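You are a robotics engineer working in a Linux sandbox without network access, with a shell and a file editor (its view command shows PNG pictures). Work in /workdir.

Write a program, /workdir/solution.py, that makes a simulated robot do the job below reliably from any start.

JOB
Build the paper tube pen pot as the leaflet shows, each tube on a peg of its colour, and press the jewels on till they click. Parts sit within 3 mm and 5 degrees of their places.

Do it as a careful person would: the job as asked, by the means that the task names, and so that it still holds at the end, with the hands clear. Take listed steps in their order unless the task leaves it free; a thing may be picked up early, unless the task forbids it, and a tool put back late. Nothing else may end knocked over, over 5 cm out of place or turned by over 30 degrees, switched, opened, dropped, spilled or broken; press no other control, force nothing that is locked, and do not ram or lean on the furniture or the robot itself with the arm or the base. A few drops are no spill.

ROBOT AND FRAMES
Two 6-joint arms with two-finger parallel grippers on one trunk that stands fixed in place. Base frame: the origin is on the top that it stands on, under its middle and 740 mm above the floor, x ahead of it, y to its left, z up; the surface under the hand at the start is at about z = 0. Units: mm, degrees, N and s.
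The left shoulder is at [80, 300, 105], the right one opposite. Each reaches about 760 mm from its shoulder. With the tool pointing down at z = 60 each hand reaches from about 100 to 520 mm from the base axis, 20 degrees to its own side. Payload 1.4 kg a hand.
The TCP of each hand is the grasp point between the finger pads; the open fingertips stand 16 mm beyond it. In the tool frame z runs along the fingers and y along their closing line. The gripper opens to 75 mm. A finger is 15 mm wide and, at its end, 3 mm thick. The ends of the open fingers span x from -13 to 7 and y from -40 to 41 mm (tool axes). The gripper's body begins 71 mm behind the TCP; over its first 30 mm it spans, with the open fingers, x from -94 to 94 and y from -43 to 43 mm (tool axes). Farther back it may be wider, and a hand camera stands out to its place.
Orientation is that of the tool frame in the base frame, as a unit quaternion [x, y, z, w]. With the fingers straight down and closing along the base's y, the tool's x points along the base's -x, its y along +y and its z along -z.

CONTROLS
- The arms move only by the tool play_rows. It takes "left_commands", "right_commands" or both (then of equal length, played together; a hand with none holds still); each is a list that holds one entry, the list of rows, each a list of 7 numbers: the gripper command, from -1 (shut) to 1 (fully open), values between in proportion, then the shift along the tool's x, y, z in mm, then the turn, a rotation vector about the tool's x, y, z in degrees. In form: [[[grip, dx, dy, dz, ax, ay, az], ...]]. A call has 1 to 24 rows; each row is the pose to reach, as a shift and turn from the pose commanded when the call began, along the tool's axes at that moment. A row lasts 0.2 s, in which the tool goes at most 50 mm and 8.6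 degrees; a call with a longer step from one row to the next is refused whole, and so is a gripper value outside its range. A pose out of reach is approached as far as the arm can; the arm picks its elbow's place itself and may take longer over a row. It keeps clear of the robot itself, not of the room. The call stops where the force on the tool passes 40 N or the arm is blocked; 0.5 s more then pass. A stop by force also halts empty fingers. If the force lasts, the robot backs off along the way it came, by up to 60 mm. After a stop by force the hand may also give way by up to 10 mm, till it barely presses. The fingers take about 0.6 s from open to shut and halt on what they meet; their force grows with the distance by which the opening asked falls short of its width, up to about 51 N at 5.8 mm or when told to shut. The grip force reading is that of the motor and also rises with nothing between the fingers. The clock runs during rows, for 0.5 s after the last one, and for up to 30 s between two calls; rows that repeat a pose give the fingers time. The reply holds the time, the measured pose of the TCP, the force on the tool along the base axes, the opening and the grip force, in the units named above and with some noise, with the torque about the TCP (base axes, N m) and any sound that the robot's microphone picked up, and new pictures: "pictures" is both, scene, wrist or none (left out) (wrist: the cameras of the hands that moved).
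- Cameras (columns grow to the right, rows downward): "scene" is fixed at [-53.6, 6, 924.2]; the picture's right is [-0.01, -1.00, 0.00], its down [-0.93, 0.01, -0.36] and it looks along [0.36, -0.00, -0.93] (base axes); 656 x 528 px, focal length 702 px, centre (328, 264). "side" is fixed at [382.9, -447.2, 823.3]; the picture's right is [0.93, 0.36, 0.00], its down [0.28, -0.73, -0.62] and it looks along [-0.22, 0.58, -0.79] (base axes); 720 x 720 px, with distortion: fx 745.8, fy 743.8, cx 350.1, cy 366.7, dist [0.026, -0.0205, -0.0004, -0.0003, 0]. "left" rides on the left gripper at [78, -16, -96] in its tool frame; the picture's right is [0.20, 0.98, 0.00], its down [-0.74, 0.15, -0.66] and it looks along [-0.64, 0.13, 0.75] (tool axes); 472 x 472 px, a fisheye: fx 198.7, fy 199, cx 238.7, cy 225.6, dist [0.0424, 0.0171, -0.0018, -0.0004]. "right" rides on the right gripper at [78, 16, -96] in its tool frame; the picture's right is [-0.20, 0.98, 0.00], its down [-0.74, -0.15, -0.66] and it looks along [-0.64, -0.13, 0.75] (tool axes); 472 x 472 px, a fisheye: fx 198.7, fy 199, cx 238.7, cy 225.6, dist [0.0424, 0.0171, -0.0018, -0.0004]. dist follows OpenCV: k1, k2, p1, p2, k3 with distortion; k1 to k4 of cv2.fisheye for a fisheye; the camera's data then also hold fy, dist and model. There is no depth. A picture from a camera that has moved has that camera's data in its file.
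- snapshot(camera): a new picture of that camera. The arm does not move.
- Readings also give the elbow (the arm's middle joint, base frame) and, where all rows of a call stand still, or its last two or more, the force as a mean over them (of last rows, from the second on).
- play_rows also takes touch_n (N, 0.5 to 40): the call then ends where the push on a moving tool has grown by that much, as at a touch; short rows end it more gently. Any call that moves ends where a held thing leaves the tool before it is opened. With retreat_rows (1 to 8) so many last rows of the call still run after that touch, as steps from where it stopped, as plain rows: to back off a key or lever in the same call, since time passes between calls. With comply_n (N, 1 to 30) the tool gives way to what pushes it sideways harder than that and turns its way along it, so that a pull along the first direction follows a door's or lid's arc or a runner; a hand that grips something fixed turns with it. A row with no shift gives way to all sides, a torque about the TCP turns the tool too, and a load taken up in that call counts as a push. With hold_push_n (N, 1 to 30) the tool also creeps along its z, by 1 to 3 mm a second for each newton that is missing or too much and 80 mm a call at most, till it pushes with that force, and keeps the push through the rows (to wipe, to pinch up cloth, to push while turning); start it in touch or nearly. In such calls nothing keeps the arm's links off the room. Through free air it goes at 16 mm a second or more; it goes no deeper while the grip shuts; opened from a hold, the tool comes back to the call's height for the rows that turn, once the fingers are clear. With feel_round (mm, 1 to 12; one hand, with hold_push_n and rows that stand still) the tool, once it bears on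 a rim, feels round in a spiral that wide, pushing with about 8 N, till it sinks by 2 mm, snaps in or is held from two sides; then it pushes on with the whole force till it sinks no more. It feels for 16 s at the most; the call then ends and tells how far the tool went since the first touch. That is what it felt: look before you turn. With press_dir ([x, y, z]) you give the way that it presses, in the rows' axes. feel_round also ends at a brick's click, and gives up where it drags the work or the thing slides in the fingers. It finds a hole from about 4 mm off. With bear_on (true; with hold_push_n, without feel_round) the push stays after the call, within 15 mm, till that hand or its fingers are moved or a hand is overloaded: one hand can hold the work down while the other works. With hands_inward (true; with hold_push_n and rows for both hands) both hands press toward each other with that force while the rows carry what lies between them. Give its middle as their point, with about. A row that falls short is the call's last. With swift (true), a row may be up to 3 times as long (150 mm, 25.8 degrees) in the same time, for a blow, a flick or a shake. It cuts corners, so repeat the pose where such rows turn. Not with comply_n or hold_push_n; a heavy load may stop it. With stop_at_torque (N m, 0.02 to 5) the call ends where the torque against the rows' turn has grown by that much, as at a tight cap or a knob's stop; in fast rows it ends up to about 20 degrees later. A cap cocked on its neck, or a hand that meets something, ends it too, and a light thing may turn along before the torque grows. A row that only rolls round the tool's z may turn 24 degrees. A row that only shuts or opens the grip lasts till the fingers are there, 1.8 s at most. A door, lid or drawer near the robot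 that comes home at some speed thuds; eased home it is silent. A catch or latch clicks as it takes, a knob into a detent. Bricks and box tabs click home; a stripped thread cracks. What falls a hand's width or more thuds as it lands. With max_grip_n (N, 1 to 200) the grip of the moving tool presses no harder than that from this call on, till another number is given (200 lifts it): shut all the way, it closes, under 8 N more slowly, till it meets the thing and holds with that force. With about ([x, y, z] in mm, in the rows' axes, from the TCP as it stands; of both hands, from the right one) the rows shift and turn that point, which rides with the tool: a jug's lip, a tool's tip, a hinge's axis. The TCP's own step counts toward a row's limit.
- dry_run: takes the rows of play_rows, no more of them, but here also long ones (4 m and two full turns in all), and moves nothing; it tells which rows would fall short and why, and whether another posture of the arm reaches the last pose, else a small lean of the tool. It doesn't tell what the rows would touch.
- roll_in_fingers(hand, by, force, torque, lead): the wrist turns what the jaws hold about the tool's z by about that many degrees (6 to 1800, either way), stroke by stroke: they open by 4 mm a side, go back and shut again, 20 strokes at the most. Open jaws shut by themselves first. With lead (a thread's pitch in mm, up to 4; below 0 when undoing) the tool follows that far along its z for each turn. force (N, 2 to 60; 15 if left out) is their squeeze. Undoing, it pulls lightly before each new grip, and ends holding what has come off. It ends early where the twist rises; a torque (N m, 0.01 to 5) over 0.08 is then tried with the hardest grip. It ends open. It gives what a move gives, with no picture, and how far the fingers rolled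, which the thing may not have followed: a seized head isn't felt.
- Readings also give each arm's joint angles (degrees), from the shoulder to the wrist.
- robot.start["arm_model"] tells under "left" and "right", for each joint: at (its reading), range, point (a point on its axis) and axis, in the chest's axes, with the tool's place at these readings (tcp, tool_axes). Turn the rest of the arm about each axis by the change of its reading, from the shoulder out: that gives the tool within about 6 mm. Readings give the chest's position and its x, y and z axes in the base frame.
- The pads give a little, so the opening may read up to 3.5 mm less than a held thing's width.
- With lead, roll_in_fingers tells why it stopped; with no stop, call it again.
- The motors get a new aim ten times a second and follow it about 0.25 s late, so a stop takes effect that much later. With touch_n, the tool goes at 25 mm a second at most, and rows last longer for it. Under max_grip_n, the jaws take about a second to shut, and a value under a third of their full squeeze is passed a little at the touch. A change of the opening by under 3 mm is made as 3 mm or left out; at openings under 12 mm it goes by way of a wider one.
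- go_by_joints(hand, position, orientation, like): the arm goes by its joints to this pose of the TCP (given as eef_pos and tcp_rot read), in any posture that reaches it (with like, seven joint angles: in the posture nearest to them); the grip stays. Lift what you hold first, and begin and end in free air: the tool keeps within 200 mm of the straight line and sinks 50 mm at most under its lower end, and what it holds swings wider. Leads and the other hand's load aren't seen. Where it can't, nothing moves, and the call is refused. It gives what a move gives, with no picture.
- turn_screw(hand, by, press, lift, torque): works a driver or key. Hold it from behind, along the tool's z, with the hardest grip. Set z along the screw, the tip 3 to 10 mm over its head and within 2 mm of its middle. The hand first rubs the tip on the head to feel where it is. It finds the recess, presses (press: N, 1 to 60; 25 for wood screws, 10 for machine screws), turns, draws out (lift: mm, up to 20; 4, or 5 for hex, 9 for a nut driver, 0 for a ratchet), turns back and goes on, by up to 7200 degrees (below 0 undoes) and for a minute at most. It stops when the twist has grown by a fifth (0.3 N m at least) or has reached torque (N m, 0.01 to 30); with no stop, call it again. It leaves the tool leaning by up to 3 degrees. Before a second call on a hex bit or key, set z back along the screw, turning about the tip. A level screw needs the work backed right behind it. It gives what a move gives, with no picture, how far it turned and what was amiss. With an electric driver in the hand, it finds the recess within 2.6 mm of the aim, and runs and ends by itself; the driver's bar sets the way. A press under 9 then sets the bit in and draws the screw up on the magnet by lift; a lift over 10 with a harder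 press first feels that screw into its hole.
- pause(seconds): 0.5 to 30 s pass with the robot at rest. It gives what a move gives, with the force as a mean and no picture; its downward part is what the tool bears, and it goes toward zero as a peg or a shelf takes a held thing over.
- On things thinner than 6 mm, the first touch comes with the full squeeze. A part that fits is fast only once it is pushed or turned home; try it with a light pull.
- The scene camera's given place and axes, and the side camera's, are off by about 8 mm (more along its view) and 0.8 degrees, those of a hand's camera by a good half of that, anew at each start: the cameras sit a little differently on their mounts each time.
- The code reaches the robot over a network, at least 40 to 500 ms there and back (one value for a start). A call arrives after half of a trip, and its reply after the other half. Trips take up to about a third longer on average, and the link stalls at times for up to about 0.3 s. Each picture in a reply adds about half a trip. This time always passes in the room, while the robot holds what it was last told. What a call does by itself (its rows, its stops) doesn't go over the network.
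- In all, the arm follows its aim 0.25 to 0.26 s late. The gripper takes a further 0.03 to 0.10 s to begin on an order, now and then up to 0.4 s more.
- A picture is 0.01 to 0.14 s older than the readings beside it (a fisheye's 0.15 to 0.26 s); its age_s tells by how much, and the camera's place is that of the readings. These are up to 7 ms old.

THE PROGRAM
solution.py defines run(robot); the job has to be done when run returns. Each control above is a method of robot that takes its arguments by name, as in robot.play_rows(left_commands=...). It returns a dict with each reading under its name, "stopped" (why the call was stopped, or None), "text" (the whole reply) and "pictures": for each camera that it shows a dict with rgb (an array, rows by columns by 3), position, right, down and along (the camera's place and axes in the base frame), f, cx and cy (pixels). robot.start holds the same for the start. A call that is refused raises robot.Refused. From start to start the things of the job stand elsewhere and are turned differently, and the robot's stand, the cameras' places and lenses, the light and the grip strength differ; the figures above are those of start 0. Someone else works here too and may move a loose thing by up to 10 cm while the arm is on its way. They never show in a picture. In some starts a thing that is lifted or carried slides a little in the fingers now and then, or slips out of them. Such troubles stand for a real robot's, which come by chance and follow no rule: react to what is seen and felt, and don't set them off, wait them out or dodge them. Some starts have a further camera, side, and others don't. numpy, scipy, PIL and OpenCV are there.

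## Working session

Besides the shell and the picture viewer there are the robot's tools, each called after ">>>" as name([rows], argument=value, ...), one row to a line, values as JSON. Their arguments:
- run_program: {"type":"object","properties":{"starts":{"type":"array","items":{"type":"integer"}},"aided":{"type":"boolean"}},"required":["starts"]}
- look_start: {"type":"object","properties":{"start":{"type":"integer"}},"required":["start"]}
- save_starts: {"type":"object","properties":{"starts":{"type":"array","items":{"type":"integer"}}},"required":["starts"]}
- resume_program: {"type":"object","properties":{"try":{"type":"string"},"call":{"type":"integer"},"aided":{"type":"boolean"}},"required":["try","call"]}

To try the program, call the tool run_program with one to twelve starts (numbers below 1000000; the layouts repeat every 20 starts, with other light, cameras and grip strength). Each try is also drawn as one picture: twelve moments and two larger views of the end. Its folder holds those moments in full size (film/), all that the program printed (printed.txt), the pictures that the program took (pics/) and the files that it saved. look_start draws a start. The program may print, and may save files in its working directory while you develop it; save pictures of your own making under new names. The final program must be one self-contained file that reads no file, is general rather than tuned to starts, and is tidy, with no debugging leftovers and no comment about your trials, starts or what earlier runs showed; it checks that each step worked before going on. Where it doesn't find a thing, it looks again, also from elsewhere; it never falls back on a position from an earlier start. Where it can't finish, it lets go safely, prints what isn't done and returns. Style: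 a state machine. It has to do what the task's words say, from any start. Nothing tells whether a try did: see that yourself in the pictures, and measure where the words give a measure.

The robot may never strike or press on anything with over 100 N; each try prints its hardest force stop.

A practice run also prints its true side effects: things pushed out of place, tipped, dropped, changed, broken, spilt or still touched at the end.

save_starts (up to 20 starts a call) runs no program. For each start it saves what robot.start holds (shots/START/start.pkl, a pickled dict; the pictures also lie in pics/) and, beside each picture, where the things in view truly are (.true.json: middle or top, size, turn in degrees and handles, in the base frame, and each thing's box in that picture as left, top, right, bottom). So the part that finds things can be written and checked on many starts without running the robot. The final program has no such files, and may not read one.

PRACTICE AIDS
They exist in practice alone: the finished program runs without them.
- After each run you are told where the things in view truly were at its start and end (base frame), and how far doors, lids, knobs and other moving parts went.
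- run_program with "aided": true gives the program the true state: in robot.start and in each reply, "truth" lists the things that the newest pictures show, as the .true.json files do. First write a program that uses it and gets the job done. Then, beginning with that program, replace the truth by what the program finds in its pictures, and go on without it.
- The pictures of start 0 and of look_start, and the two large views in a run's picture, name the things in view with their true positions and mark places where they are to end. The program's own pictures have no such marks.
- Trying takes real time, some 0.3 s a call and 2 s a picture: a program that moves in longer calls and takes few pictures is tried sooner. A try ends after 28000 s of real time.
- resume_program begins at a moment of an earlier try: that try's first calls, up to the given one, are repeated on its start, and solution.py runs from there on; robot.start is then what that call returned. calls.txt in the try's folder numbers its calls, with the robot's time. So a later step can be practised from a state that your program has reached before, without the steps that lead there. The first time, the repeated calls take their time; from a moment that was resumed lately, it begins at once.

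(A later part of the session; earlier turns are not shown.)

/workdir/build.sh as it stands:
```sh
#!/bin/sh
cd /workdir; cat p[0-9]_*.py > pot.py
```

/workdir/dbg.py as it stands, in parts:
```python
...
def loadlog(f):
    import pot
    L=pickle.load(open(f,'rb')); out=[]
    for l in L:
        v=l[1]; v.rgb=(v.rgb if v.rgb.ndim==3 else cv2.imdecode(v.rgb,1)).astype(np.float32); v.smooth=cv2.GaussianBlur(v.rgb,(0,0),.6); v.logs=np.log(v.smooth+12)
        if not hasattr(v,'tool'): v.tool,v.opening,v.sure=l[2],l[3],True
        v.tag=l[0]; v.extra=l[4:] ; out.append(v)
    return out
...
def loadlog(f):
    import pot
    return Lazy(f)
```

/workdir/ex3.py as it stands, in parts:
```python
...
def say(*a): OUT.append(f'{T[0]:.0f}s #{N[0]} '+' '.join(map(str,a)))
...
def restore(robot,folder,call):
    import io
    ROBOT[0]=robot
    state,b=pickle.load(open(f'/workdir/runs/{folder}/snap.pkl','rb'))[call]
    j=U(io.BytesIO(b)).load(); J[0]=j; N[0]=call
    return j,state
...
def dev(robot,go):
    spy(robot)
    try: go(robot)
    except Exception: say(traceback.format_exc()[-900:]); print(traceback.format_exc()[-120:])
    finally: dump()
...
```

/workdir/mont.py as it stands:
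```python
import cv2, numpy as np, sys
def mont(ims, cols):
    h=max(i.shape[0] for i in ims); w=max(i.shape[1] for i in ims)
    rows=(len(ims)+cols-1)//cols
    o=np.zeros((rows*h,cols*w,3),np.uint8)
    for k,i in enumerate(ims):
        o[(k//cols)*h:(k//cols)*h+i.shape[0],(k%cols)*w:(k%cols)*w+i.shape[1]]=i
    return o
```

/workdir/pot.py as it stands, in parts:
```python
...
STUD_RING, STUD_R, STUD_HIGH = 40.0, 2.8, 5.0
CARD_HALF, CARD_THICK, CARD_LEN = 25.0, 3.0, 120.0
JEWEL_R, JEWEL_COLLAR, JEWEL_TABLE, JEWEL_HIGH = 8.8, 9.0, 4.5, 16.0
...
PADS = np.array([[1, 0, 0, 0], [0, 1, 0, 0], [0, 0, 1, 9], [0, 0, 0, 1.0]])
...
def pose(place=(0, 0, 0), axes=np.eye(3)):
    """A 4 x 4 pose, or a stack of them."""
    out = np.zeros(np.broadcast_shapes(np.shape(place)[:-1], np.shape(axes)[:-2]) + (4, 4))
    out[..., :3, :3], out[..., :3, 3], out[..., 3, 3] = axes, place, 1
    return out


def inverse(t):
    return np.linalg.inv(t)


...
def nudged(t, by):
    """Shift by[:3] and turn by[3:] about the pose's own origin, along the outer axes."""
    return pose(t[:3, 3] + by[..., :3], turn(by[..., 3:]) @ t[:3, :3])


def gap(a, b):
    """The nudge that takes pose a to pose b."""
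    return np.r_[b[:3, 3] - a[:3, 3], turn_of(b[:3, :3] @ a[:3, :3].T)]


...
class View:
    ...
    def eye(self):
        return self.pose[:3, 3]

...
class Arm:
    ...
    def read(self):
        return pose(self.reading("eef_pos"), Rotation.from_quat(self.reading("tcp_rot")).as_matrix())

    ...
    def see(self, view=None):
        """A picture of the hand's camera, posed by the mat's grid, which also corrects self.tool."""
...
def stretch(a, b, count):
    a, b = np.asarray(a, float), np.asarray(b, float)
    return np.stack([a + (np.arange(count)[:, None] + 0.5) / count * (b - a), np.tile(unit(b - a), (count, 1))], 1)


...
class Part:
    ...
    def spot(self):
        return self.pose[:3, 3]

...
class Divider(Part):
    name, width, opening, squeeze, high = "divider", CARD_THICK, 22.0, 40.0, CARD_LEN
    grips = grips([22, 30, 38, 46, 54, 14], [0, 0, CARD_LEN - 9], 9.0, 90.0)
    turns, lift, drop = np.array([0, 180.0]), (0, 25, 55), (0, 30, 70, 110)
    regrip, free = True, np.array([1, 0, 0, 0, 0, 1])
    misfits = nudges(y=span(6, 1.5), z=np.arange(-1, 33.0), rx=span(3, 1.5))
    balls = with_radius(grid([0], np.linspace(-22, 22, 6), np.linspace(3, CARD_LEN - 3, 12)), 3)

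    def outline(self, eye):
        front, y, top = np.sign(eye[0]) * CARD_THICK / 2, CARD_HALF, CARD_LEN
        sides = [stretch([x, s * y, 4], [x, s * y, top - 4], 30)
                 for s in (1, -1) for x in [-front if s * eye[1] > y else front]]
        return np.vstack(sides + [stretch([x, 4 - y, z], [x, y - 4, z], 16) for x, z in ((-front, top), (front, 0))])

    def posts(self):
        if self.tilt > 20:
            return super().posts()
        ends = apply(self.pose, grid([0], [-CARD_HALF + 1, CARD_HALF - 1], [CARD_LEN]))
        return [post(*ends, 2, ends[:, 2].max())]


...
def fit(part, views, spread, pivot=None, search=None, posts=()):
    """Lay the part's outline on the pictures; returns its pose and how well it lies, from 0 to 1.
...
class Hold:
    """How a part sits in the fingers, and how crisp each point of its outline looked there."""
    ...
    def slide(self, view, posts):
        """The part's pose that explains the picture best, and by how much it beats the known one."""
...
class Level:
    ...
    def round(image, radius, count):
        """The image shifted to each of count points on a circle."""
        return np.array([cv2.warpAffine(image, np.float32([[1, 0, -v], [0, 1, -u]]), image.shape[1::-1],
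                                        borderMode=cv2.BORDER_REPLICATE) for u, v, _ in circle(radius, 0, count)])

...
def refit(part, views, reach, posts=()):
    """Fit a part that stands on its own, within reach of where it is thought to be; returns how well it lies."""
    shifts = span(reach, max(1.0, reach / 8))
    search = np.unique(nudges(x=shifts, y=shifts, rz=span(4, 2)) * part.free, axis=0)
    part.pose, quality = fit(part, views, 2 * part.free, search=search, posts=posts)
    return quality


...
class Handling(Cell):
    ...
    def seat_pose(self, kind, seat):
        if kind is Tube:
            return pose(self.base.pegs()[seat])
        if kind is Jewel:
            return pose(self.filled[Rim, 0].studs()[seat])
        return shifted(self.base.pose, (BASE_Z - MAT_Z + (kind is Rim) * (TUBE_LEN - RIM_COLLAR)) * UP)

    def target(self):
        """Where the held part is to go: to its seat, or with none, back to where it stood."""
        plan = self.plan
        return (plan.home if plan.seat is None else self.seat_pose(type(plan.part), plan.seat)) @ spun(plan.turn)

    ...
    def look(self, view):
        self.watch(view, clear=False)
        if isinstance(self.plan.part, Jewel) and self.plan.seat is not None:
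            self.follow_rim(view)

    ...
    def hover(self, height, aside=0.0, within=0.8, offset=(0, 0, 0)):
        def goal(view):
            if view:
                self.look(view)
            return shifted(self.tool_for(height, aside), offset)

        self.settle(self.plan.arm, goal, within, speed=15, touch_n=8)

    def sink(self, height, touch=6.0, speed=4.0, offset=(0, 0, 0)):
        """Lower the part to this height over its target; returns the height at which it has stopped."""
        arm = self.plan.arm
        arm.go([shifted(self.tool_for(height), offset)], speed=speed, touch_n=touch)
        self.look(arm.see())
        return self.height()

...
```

View /workdir/v/a.png

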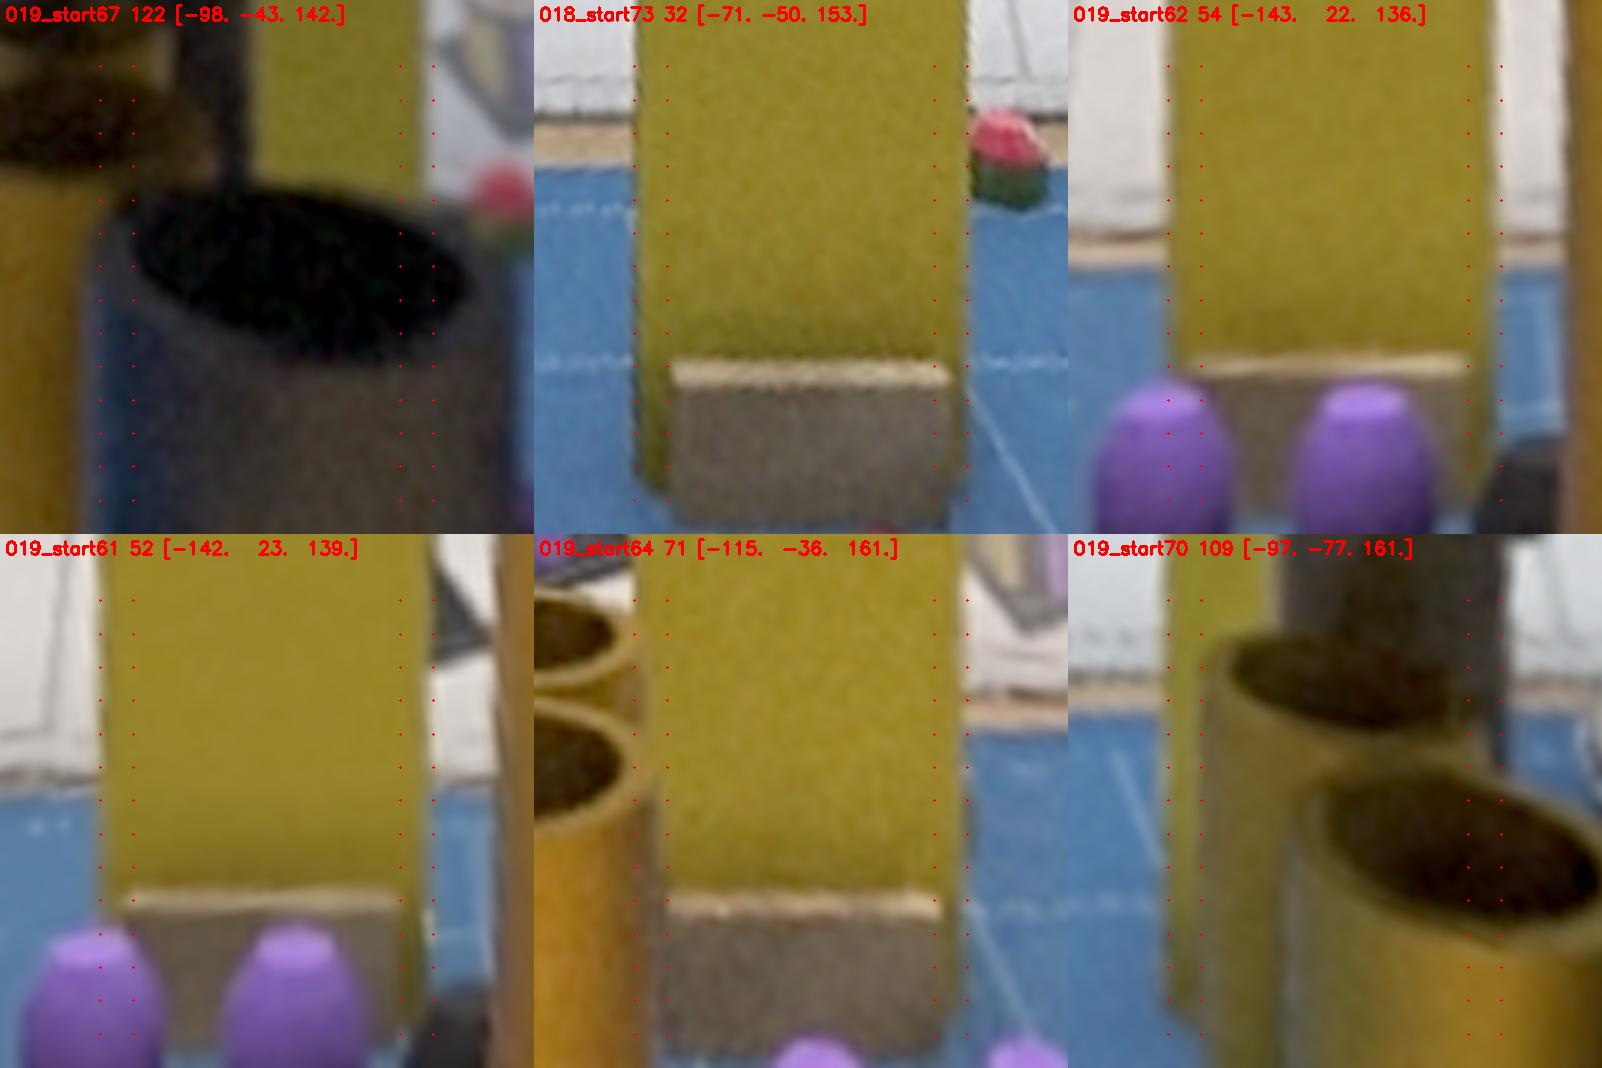

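```bash
cd /workdir && python3 - <<'E'
s=open('p3_parts.py').read()
s=s.replace('''        return np.vstack(sides + [stretch([x, 4 - y, z], [x, y - 4, z], 16) for x, z in ((-front, top), (front, 0))])
''','''        ends = [stretch([x, 4 - y, z], [x, y - 4, z], 16) for x, z in ((-front, top), (front, 0))]
        near = np.sign(eye[1]) * y
        corners = [stretch([-0.6, near, z], [0.6, near, z], 16) for z in (top, CARD_CORNER) if abs(eye[1]) > 3 * abs(eye[0])]
        return np.vstack(sides + ends + corners)
''')
s=s.replace("regrip, free = True, np.array([1, 0, 0, 0, 0, 1])","regrip, free = True, np.array([1, 1, 0, 0, 0, 1])")
open('p3_parts.py','w').write(s)
s=open('p1_core.py').read()
s=s.replace("CARD_HALF, CARD_THICK, CARD_LEN = 25.0, 3.0, 120.0","CARD_HALF, CARD_THICK, CARD_LEN, CARD_CORNER = 25.0, 3.0, 120.0, 3.0")
open('p1_core.py','w').write(s)
E
./build.sh; cat > t27.py <<'E'
import sys,glob
from dbg import *
from pot import *
np.set_printoptions(precision=1)
for run in sys.argv[1:]:
    L=loadlog(f'runs/{run}/log.pkl'); hold=None; print(run); n=0
    for i,l in enumerate(L.L):
        if l[5] is None or l[4][1][l[5]].name!='divider': continue
        v=L[i]; (base,parts,fx),k,held=v.extra; p=parts[k]
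        posts=fx+[q for x in [base]+parts if x is not p for q in x.posts()]
        if v.tag in('approach','grasp') and held is None:
            p.pose=pose([120.2,0.2,8]); q=refit(p,[v],3 if v.tag=='grasp' else 4,posts); print(' ',i,v.tag,gap(pose([120.2,.2,8]),p.pose)[[0,1,5]],round(q,2),end=';')
            if v.opening<5: hold=Hold(p,v,posts); print('\n   crisp top/bottom',hold.crisp[hold.points[:,2]==120].round(1)[-16::5],hold.crisp[hold.points[:,2]==3].round(1)[::5])
        elif held is not None and hold:
            hold.part=p; p.pose=v.tool@hold.pose; other,gain=hold.slide(v,posts)
            f=fit(p,[v],p.play,v.tool@PADS,posts=posts)[0]
            e=lambda t: (inverse(p.pose)@t)[:3,3]
            print(f'    {i} {v.tag} z={p.spot[2]:.0f} gain {gain:.2f} best {e(other)} fit {e(f)}'); n+=1
            if n>7: break
E
python3 t27.py 019_start68 019_start70 018_start73 019_start67 019_start61 019_start62 019_start64 018_start72
```

```text
019_start68
  289 approach [ 0.4  2.4 -0. ] 0.84;  290 approach [0.5 2.8 0. ] 0.75;  291 grasp [ 0.2  0.  -0.3] 0.99;  292 grasp [ 0.2 -0.1 -0.3] 0.99;  293 grasp [ 0.2  0.1 -0.3] 0.92;
   crisp top/bottom [1.  1.  0.7 0.5] [1. 1. 1. 1.]
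    294 grasp z=61 gain 0.00 best [ 0.  -1.1  1. ] fit [ 0.1 -0.6  0.6]
    295 carry z=134 gain 0.27 best [ 0.  -7.9 -4.1] fit [ 0.1 -3.8 -0.1]
    296 slide_in z=127 gain 0.14 best [ 0.  -7.9 -4.1] fit [ 0.2 -3.   0.1]
    297 slide_in z=129 gain 0.12 best [ 0.  -5.  -4.2] fit [ 0.4 -2.5  0.2]
    298 slide_in z=127 gain 0.11 best [ 0.  -1.  -3.2] fit [ 0.1 -3.3  0.1]
    299 slide_in z=129 gain 0.15 best [ 0.  -5.  -4.2] fit [ 0.2 -2.8 -0. ]
    300 slide_in z=127 gain 0.14 best [ 0.  -5.8 -4. ] fit [ 0.2 -2.9 -0.2]
    301 slide_in z=60 gain 0.16 best [ 0.   2.  -3.2] fit [ 0.6 -0.5  0. ]
019_start70
  185 approach [-0.1  0.2  0.1] 0.84;  186 approach [-0.1  0.3  0.2] 0.84;  187 approach [-0.1  0.2  0.1] 0.83;  188 grasp [-0.1  0.2  0.2] 0.93;  189 grasp [-0.1  0.5  0.3] 0.91;  190 grasp [-0.1  0.1  0.3] 0.99;  191 grasp [-0.1  0.3  0.2] 0.94;  192 grasp [-0.1  0.2  0.4] 1.0;
   crisp top/bottom [1. 1. 1. 1.] [1. 1. 1. 1.]
    193 grasp z=64 gain 0.00 best [-0.  -1.   1.1] fit [0.6 0.1 0.3]
    194 carry z=130 gain 0.00 best [ 0. -0.  0.] fit [0.6 0.3 0.2]
    195 slide_in z=128 gain 0.00 best [-0.  0.  0.] fit [0.6 0.3 0.2]
    196 slide_in z=108 gain 0.00 best [-0.  -1.8  1.1] fit [-0.2  0.7  0.2]
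    197 slide_in z=125 gain 0.00 best [0. 0. 0.] fit [0.4 0.7 0.2]
    198 slide_in z=129 gain 0.00 best [ 0.  0. -0.] fit [0.5 0.6 0.2]
    199 slide_in z=128 gain 0.00 best [0. 0. 0.] fit [0.6 0.6 0.2]
    200 slide_in z=128 gain 0.00 best [-0.  0. -0.] fit [0.6 0.5 0.2]
018_start73
  189 approach [ 0.1  0.2 -0.6] 0.84;  190 approach [ 0.1 -0.  -0.6] 0.94;  191 approach [ 0.1  0.4 -0.5] 0.88;  192 approach [ 0.2  0.2 -0.5] 0.94;  193 grasp [ 0.3  0.7 -0.4] 1.0;  194 grasp [ 0.2  0.2 -0.5] 0.99;  195 grasp [ 0.1 -0.  -0.5] 1.0;  196 grasp [ 0.3  0.2 -0.9] 0.99;
   crisp top/bottom [1. 1. 1. 1.] [1. 1. 1. 1.]
    197 grasp z=62 gain 0.02 best [-0.   3.2 -2.1] fit [-0.2  0.6 -0.2]
    198 carry z=133 gain 0.00 best [-0.  0.  0.] fit [-0.2  0.8 -0.6]
    199 slide_in z=128 gain 0.00 best [0. 0. 0.] fit [-0.3  0.5 -0.4]
    200 slide_in z=127 gain 0.00 best [0. 0. 0.] fit [-0.2  0.6 -0.5]
    201 slide_in z=112 gain 0.00 best [-0.   2.9 -0. ] fit [-0.3  0.8 -0.6]
    202 slide_in z=127 gain 0.00 best [ 0.  -1.7 -0.8] fit [-0.3  0.4 -0.5]
    203 slide_in z=126 gain 0.00 best [ 0. -0.  0.] fit [-0.4  0.1 -0.3]
    204 slide_in z=128 gain 0.00 best [0. 0. 0.] fit [-0.2  0.7 -0.6]
019_start67
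  195 approach [ 0.4  0.3 -0.1] 0.83;  196 approach [ 0.4  0.4 -0.3] 0.84;  197 grasp [ 0.2 -0.2 -0.4] 0.83;  198 grasp [ 0.1 -0.1 -0.4] 0.83;  199 grasp [ 0.3  0.5 -0.4] 0.84;  200 grasp [ 0.6  3.4 -0.3] 0.84;
   crisp top/bottom [1. 1. 1. 1.] [0.2 0.5 0.5 0. ]
    201 grasp z=63 gain 0.00 best [ 0.  -2.2 -1.4] fit [-0.2 -1.7 -0.3]
    202 carry z=134 gain 0.00 best [ 0.  -5.1 -1.4] fit [-0.2 -1.4  0.1]
    203 slide_in z=126 gain 0.01 best [ 0.  -5.2 -3.1] fit [-0.2 -1.3  0. ]
    204 slide_in z=130 gain 0.00 best [ 0.  -5.1 -1.4] fit [-0.3 -1.1 -0.1]
    205 slide_in z=129 gain 0.00 best [ 0.  -5.1 -1.4] fit [-0.1 -0.6  0. ]
    206 slide_in z=128 gain 0.00 best [ 0.  -2.9 -0.1] fit [-0.2 -1.   0. ]
    207 slide_in z=58 gain 0.03 best [-0.   9.2  0.6] fit [ 0.1 -0.3  0.1]
    208 slide_in z=57 gain 0.00 best [-0.  0.  0.] fit [ 0.3 -0.2 -0. ]
019_start61
  190 approach [0.1 0.2 0.4] 0.84;  191 approach [0.  0.2 0.3] 0.84;  192 grasp [-0.1  0.2  0.4] 0.84;  193 grasp [ 0.2 -0.5  0.7] 0.88;
   crisp top/bottom [1.  1.  0.1 0. ] [1. 1. 1. 1.]
    194 grasp z=63 gain 0.00 best [0.  0.9 1.2] fit [0.1 0.8 0.5]
    195 carry z=132 gain 0.00 best [0.  0.9 1.2] fit [0.1 0.6 0.6]
    196 slide_in z=128 gain 0.00 best [0.  0.9 1.2] fit [0.1 0.7 0.6]
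    197 slide_in z=127 gain 0.00 best [0.  0.9 1.2] fit [0.  0.7 0.6]
    198 slide_in z=129 gain 0.00 best [0.  0.9 1.2] fit [0.  0.8 0.6]
    199 slide_in z=58 gain 0.00 best [0.  0.9 1.2] fit [0.  1.1 0.5]
    200 slide_in z=58 gain 0.00 best [0.  0.9 1.2] fit [0.1 1.1 0.6]
    201 slide_in z=32 gain 0.00 best [0.  2.9 0. ] fit [-0.3  1.   0.6]
019_start62
  186 approach [ 0.3 -1.9  0.3] 0.85;  187 approach [-0.  -0.3  0.3] 0.79;  188 grasp [-0.1  0.4  0.4] 0.84;  189 grasp [ 0.4 -0.1  0.6] 0.79;
   crisp top/bottom [0. 0. 0. 0.] [1. 1. 1. 1.]
    190 grasp z=63 gain 0.10 best [ 0.1 15.3 -4. ] fit [0.2 0.7 0.4]
    191 carry z=132 gain 0.00 best [-0.  0.  0.] fit [0.3 0.9 0.5]
    192 slide_in z=127 gain 0.00 best [0. 0. 0.] fit [0.4 0.9 0.4]
    193 slide_in z=128 gain 0.00 best [0.  2.4 2.1] fit [0.4 0.9 0.5]
    194 slide_in z=128 gain 0.00 best [0.  0.8 1.3] fit [0.4 0.9 0.5]
    195 slide_in z=58 gain 0.00 best [-0.  0.  0.] fit [0.7 1.2 0.6]
    196 slide_in z=57 gain 0.03 best [-0.1 -8.   1.7] fit [ 0.1  0.2 -0. ]
    197 slide_in z=22 gain 0.03 best [ -0.1 -13.    1.4] fit [0.4 1.  0.6]
019_start64
  200 approach [0.2 0.  0.3] 0.84;  201 approach [0.1 0.  0.3] 0.85;  202 grasp [0.  0.1 0.4] 0.85;  203 grasp [-0.1  0.3  0.5] 0.84;  204 grasp [ 0.7 -2.1  0.8] 0.91;
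   crisp top/bottom [1.  1.  0.9 0.8] [0.8 1.  0.7 0.1]
    205 grasp z=62 gain 0.00 best [ 0.   2.2 -1.3] fit [ 0.1  1.8 -0.3]
    206 carry z=132 gain 0.00 best [ 0.   2.2 -1.3] fit [ 0.2  2.6 -0.4]
    207 slide_in z=128 gain 0.00 best [0.  3.7 1.3] fit [ 0.3  2.6 -0.4]
    208 slide_in z=127 gain 0.00 best [ 0.   2.2 -1.3] fit [ 0.4  2.6 -0.4]
    209 slide_in z=58 gain 0.03 best [-0.  -7.2  1.1] fit [ 0.6  0.4 -0.1]
    210 slide_in z=58 gain 0.03 best [-0.  -5.  -0.4] fit [ 0.8  0.4 -0.1]
    211 slide_in z=22 gain 0.00 best [ 0.   7.3 -2.5] fit [0.5 0.4 0.1]
018_start72
  175 approach [0.  0.3 0.3] 0.84;  176 approach [-0.1  0.4  0.2] 0.84;  177 grasp [-0.1  0.2  0.3] 0.79;  178 grasp [0.5 0.2 0.8] 0.88;
   crisp top/bottom [0.4 0.6 0.5 0.3] [1. 1. 1. 1.]
    179 grasp z=65 gain 0.01 best [-0.  -2.1 -0.3] fit [-0.2  0.5  0.4]
    180 carry z=132 gain 0.00 best [ 0. -0. -0.] fit [0.1 0.6 0.4]
    181 slide_in z=127 gain 0.00 best [0. 0. 0.] fit [0.2 0.7 0.5]
    182 slide_in z=128 gain 0.00 best [0.  2.9 0. ] fit [0.1 0.7 0.5]
    183 slide_in z=128 gain 0.00 best [0.  2.9 0. ] fit [0.1 0.7 0.4]
    184 slide_in z=59 gain 0.00 best [0.  0.9 1.2] fit [0.4 0.9 0.4]
    185 slide_in z=57 gain 0.00 best [-0.  -1.2  0.9] fit [0.4 1.  0.4]
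    186 slide_in z=22 gain 0.00 best [-0.  -4.1  1. ] fit [0.2 0.9 0.5]
```

```bash
cd /workdir && sed -i 's/regrip, free = True, np.array(\[1, 1, 0, 0, 0, 1\])/regrip, free = True, np.array([1, 0, 0, 0, 0, 1])/' p3_parts.py && ./build.sh && cat > t28.py <<'E'
import sys,glob
from dbg import *
from pot import *
import pot
np.set_printoptions(precision=2)
data=[]
for run in sorted(glob.glob('runs/01[89]_*')):
    L=loadlog(f'{run}/log.pkl'); vs=[]
    for i,l in enumerate(L.L):
        if l[5] is None or l[4][1][l[5]].name!='divider': continue
        if l[0]=='grasp' and l[6] is None and l[1].opening<5 and not vs: vs.append(L[i])
        elif vs and l[6] is not None and len(vs)<4: vs.append(L[i])
    data.append((run,vs)); del L
def mk(nt,nb,zc):
    def outline(self, eye):
        front, y, top = np.sign(eye[0]) * CARD_THICK / 2, CARD_HALF, CARD_LEN
        sides = [stretch([x, s * y, 4], [x, s * y, top - 4], 30) for s in (1, -1) for x in [-front if s * eye[1] > y else front]]
        ends = [stretch([x, 4 - y, z], [x, y - 4, z], 16) for x, z in ((-front, top), (front, 0))]
        near = np.sign(eye[1]) * y
        corners = [stretch([-0.6, near, z], [0.6, near, z], n) for z,n in ((top,nt), (zc,nb)) if n and abs(eye[1]) > 3 * abs(eye[0])]
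        return np.vstack(sides + ends + corners)
    return outline
for cfg in ((0,0,3),(16,16,3.5),(12,8,3.5)):
    Divider.outline=mk(*cfg); print(cfg)
    for run,vs in data:
        out=[]
        for j,v in enumerate(vs):
            (base,parts,fx),k,held=v.extra; p=parts[k]
            posts=fx+[q for x in [base]+parts if x is not p for q in x.posts()]
            if j==0:
                p.pose=pose([120.2,0.2,8]); refit(p,[v],3,posts); hold=Hold(p,v,posts); h0=hold.pose; continue
            hold.pose=h0; out.append(hold.slide(v,posts)[1])
            if j==2:
                pos=[]
                for a in (2,-2,4,-4,8,-8):
                    hold.pose=PADS@nudged(np.eye(4),np.array([0,0,0,0,a,0.]))@inverse(PADS)@h0; pos.append(hold.slide(v,posts)[1])
        print('  ',run[5:],'null',np.array(out),'rot',np.array(pos))
E
python3 t28.py
```

```text
(0, 0, 3)
   018_start60 null [0. 0. 0.] rot [0.   0.   0.   0.   0.05 0.01]
   018_start65 null [0. 0. 0.] rot [0.   0.   0.   0.   0.01 0.  ]
   018_start72 null [0. 0. 0.] rot [0.   0.   0.   0.   0.01 0.01]
   018_start73 null [0. 0. 0.] rot [0.   0.   0.   0.   0.06 0.06]
   019_start61 null [0. 0. 0.] rot [0.   0.   0.   0.   0.02 0.  ]
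   019_start62 null [0. 0. 0.] rot [0.   0.   0.   0.01 0.   0.1 ]
   019_start64 null [0. 0. 0.] rot [0.   0.   0.   0.   0.   0.02]
   019_start66 null [0. 0. 0.] rot [0. 0. 0. 0. 0. 0.]
   019_start67 null [0. 0. 0.] rot [0.   0.   0.   0.   0.03 0.04]
   019_start68 null [0.   0.01 0.01] rot [0.   0.03 0.   0.07 0.   0.28]
   019_start70 null [0. 0. 0.] rot [0.   0.   0.   0.   0.01 0.01]
   019_start71 null [0. 0. 0.] rot [0.   0.   0.   0.   0.   0.02]
(16, 16, 3.5)
   018_start60 null [0.07 0.   0.  ] rot [0.   0.   0.   0.23 0.09 0.28]
   018_start65 null [0.13 0.   0.  ] rot [0.   0.   0.   0.12 0.02 0.26]
   018_start72 null [0. 0. 0.] rot [0.   0.   0.   0.22 0.03 0.34]
   018_start73 null [0.03 0.   0.  ] rot [0.   0.   0.   0.08 0.19 0.22]
   019_start61 null [0. 0. 0.] rot [0.   0.   0.   0.1  0.05 0.24]
   019_start62 null [0.09 0.   0.  ] rot [0.   0.   0.   0.25 0.   0.33]
   019_start64 null [0.06 0.   0.  ] rot [0.   0.   0.   0.22 0.   0.25]
   019_start66 null [0. 0. 0.] rot [0.   0.   0.   0.21 0.13 0.3 ]
   019_start67 null [0.04 0.   0.  ] rot [0.   0.   0.   0.22 0.03 0.26]
   019_start68 null [0.   0.3  0.15] rot [0.11 0.33 0.13 0.36 0.11 0.36]
   019_start70 null [0. 0. 0.] rot [0.   0.   0.   0.21 0.05 0.42]
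   019_start71 null [0.05 0.   0.  ] rot [0.   0.   0.   0.22 0.01 0.34]
(12, 8, 3.5)
   018_start60 null [0.03 0.   0.  ] rot [0.   0.   0.   0.13 0.09 0.17]
   018_start65 null [0.03 0.   0.  ] rot [0.   0.   0.   0.07 0.03 0.14]
   018_start72 null [0. 0. 0.] rot [0.   0.   0.   0.13 0.04 0.24]
   018_start73 null [0. 0. 0.] rot [0.   0.   0.   0.04 0.19 0.14]
   019_start61 null [0. 0. 0.] rot [0.   0.   0.   0.06 0.06 0.14]
   019_start62 null [0.01 0.   0.  ] rot [0.   0.01 0.   0.15 0.   0.24]
   019_start64 null [0. 0. 0.] rot [0.   0.   0.   0.13 0.   0.15]
   019_start66 null [0. 0. 0.] rot [0.   0.   0.   0.12 0.13 0.21]
   019_start67 null [0. 0. 0.] rot [0.   0.01 0.   0.12 0.04 0.16]
   019_start68 null [0.   0.22 0.13] rot [0.1  0.24 0.11 0.28 0.09 0.31]
   019_start70 null [0. 0. 0.] rot [0.   0.   0.   0.13 0.05 0.32]
   019_start71 null [0. 0. 0.] rot [0.   0.   0.   0.13 0.02 0.24]
```

```bash
cd /workdir && python3 - <<'E'
s=open('p3_parts.py').read()
s=s.replace('''        corners = [stretch([-0.6, near, z], [0.6, near, z], 16) for z in (top, CARD_CORNER) if abs(eye[1]) > 3 * abs(eye[0])]
''','''        corners = [stretch([-0.6, near, z], [0.6, near, z], count) for z, count in ((top, 12), (CARD_CORNER, 8))
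                   if abs(eye[1]) > 3 * abs(eye[0])]
''')
open('p3_parts.py','w').write(s)
s=open('p1_core.py').read()
s=s.replace("25.0, 3.0, 120.0, 3.0","25.0, 3.0, 120.0, 3.5")
open('p1_core.py','w').write(s)
E
./build.sh; cat > solution.py <<'E'
import sys
sys.path.insert(0,'/workdir')
from ex3 import *
def go(robot):
    j,state=restore(robot,'018_start73',211)
    arm=j.plan.arm; rim=j.filled[Rim,0]
    def rimoff():
        v=arm.see(); j.look(v); refit(rim,[v],3,j.plan.part.posts()); return gap(j.seat_pose(Rim,0),rim.pose)[:3]
    for speed in (5,2.5):
      for a in (0,-1.5,1.5,0,-3,3):
        off=np.array([0,a,0])
        j.hover(108,offset=off); r0=rimoff(); g=gap(j.target(),j.plan.part.pose)
        h=j.sink(70,6,speed,off); say('PROBE',speed,a,round(h,1),'from',g,'to',gap(j.target(),j.plan.part.pose),'rim',r0,rimoff())
def run(robot):
    dev(robot,go)
E
```

```text
(no output)
```

>>> resume_program(try="018_start73", call=211)

```text
start 73: the program ran to its end; ended at 595 s after 77 calls; force stops 0; side effects: pp divider is still touched; picture: runs/023_start73/film.png
truly, at the start (base frame, mm): gold paper tube middle [304.0, 315.0, 53.0], turned -90.0 degrees; black paper tube middle [249.0, 262.0, 53.0], turned -90.0 degrees; purple paper tube middle [249.0, -21.0, 53.0], turned -90.0 degrees; purple paper tube middle [304.0, 368.0, 53.0], turned -90.0 degrees; black paper tube middle [304.0, -21.0, 53.0], turned -90.0 degrees; gold paper tube middle [249.0, 368.0, 53.0], turned -90.0 degrees; gold paper tube middle [249.0, 32.0, 53.0], turned -90.0 degrees; black paper tube middle [249.0, -74.0, 53.0], turned -90.0 degrees; purple paper tube middle [304.0, -74.0, 53.0], turned -90.0 degrees; purple paper tube middle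 [249.0, 315.0, 53.0], turned -90.0 degrees; black paper tube middle [304.0, 262.0, 53.0], turned -90.0 degrees; gold paper tube middle [304.0, 32.0, 53.0], turned -90.0 degrees; glitter rim middle [420.0, 330.0, 20.0], turned -141.0 degrees; pot divider middle [409.0, 147.0, 68.0], turned -90.0 degrees; red jewel middle [505.0, -13.0, 16.0], turned 0.0 degrees; red jewel middle [497.0, 215.0, 16.0], turned -26.0 degrees
truly, at the end (base frame, mm): gold paper tube middle [276.0, 186.0, 67.0], turned -126.0 degrees; black paper tube middle [316.0, 119.0, 67.0], turned -30.0 degrees; purple paper tube middle [248.0, 137.0, 67.0], turned -91.0 degrees; purple paper tube middle [326.0, 157.0, 67.0], turned -158.0 degrees; black paper tube middle [258.0, 118.0, 67.0], turned -75.0 degrees; gold paper tube middle [297.0, 186.0, 67.0], turned -121.0 degrees; gold paper tube middle [298.0, 108.0, 67.0], turned -15.0 degrees; black paper tube middle [258.0, 176.0, 67.0], turned -30.0 degrees; purple paper tube middle [326.0, 136.0, 67.0], turned -120.0 degrees; purple paper tube middle [248.0, 158.0, 67.0], turned 165.0 degrees; black paper tube middle [316.0, 175.0, 67.0], turned -107.0 degrees; gold paper tube middle [276.0, 107.0, 67.0], turned -88.0 degrees; glitter rim middle [287.0, 148.0, 115.0], turned 178.0 degrees; pot divider middle [288.0, 147.0, 148.0], turned -90.0 degrees; red jewel middle [505.0, -13.0, 16.0], turned 0.0 degrees; red jewel middle [497.0, 215.0, 16.0], turned -26.0 degrees
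```

```bash
cd /workdir && grep -E "PROBE|TEXT|rror" runs/023_start73/out.txt | cut -c1-200
```

```text
484s #215 PROBE 5 0 66.9 from [ -0.7   0.1 109.2  -0.1  -0.2   0.3] to [-0.5  1.8 66.9  0.1  0.3  0.3] rim [-0.1 -0.6  0.6] [-0.2  1.   0.6]
492s #221 PROBE 5 -1.5 69.3 from [ -0.9  -1.1 107.4  -0.1   0.2   0.3] to [ 1.4 -0.8 69.3 -0.1 -0.1 -0.4] rim [-0.7  0.5  0.7] [-0.2  0.3  0.2]
502s #228 PROBE 5 1.5 70.5 from [ -0.8   1.9 107.3  -0.    0.2   0.5] to [-0.7  2.3 70.5  0.3  0.2  0.1] rim [-0.5 -0.7  0.8] [-0.1  1.1  0.9]
513s #236 PROBE 5 0 70.8 from [ -0.5   0.5 106.3   0.1   0.   -0.2] to [-1.5 -0.6 70.8  0.2  0.  -0.3] rim [-1.   0.4  1.3] [-0.5  0.8  0.7]
524s #244 PROBE 5 -3 70.8 from [  1.3  -3.3 107.5  -0.1  -0.3  -0.3] to [-1.6 -2.  70.8  0.7  0.3  0.2] rim [-1.1 -0.5  1.2] [-0.7 -1.   0.6]
536s #252 PROBE 5 3 70.5 from [  0.5   3.5 108.5   0.2  -0.2   0.1] to [-0.9 -0.2 70.5 -0.3  0.1  0. ] rim [-0.9  0.1  1.1] [-0.7  0.9  0.7]
548s #260 PROBE 2.5 0 67.1 from [  0.2  -0.6 108.3  -0.3  -0.   -0.2] to [-1.8 -0.8 67.1  0.1  0.3  0.1] rim [-1.4  0.5  1. ] [-0.8  0.7  0.6]
560s #267 PROBE 2.5 -1.5 70.8 from [ -0.6  -2.  107.2  -0.1   0.2  -0.1] to [-0.9 -2.5 70.8  0.4  0.1 -0.2] rim [-1.1  0.1  1.1] [-0.6 -1.   1. ]
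570s #273    TEXT ["stopped in row 9 (right hand): the force on the tool changed by as much as was asked; the commanded pose now lies on the row's line, as far along as t"] [-1.2, -1.5, -0.5]
570s #274 PROBE 2.5 1.5 98.4 from [ -0.3   1.9 108.2   0.2   0.1  -0.1] to [ 0.2  5.  98.4  1.  -0.1  0.1] rim [-0.7 -1.1  1.1] [-1.4  3.   1.6]
578s #279 PROBE 2.5 0 70.4 from [  0.2  -2.1 107.3  -0.8  -0.1  -0.1] to [ 1.4  0.9 70.4  0.4 -0.1 -0.1] rim [-1.1  1.3  1.5] [-0.7  1.2  0.9]
586s #283 PROBE 2.5 -3 69.1 from [ -0.3  -2.9 109.    0.    0.1  -0.2] to [-1.7 -4.  69.1  0.2  0.2  0.3] rim [-1.1  0.6  1.1] [-0.8 -2.4  0.5]
595s #288 PROBE 2.5 3 67.2 from [ -0.1   3.4 109.1   0.1  -0.2  -0.1] to [-0.  -0.4 67.2 -0.7  0.3 -0. ] rim [-1.1 -1.5  0.9] [-0.1  1.5  0.5]
```

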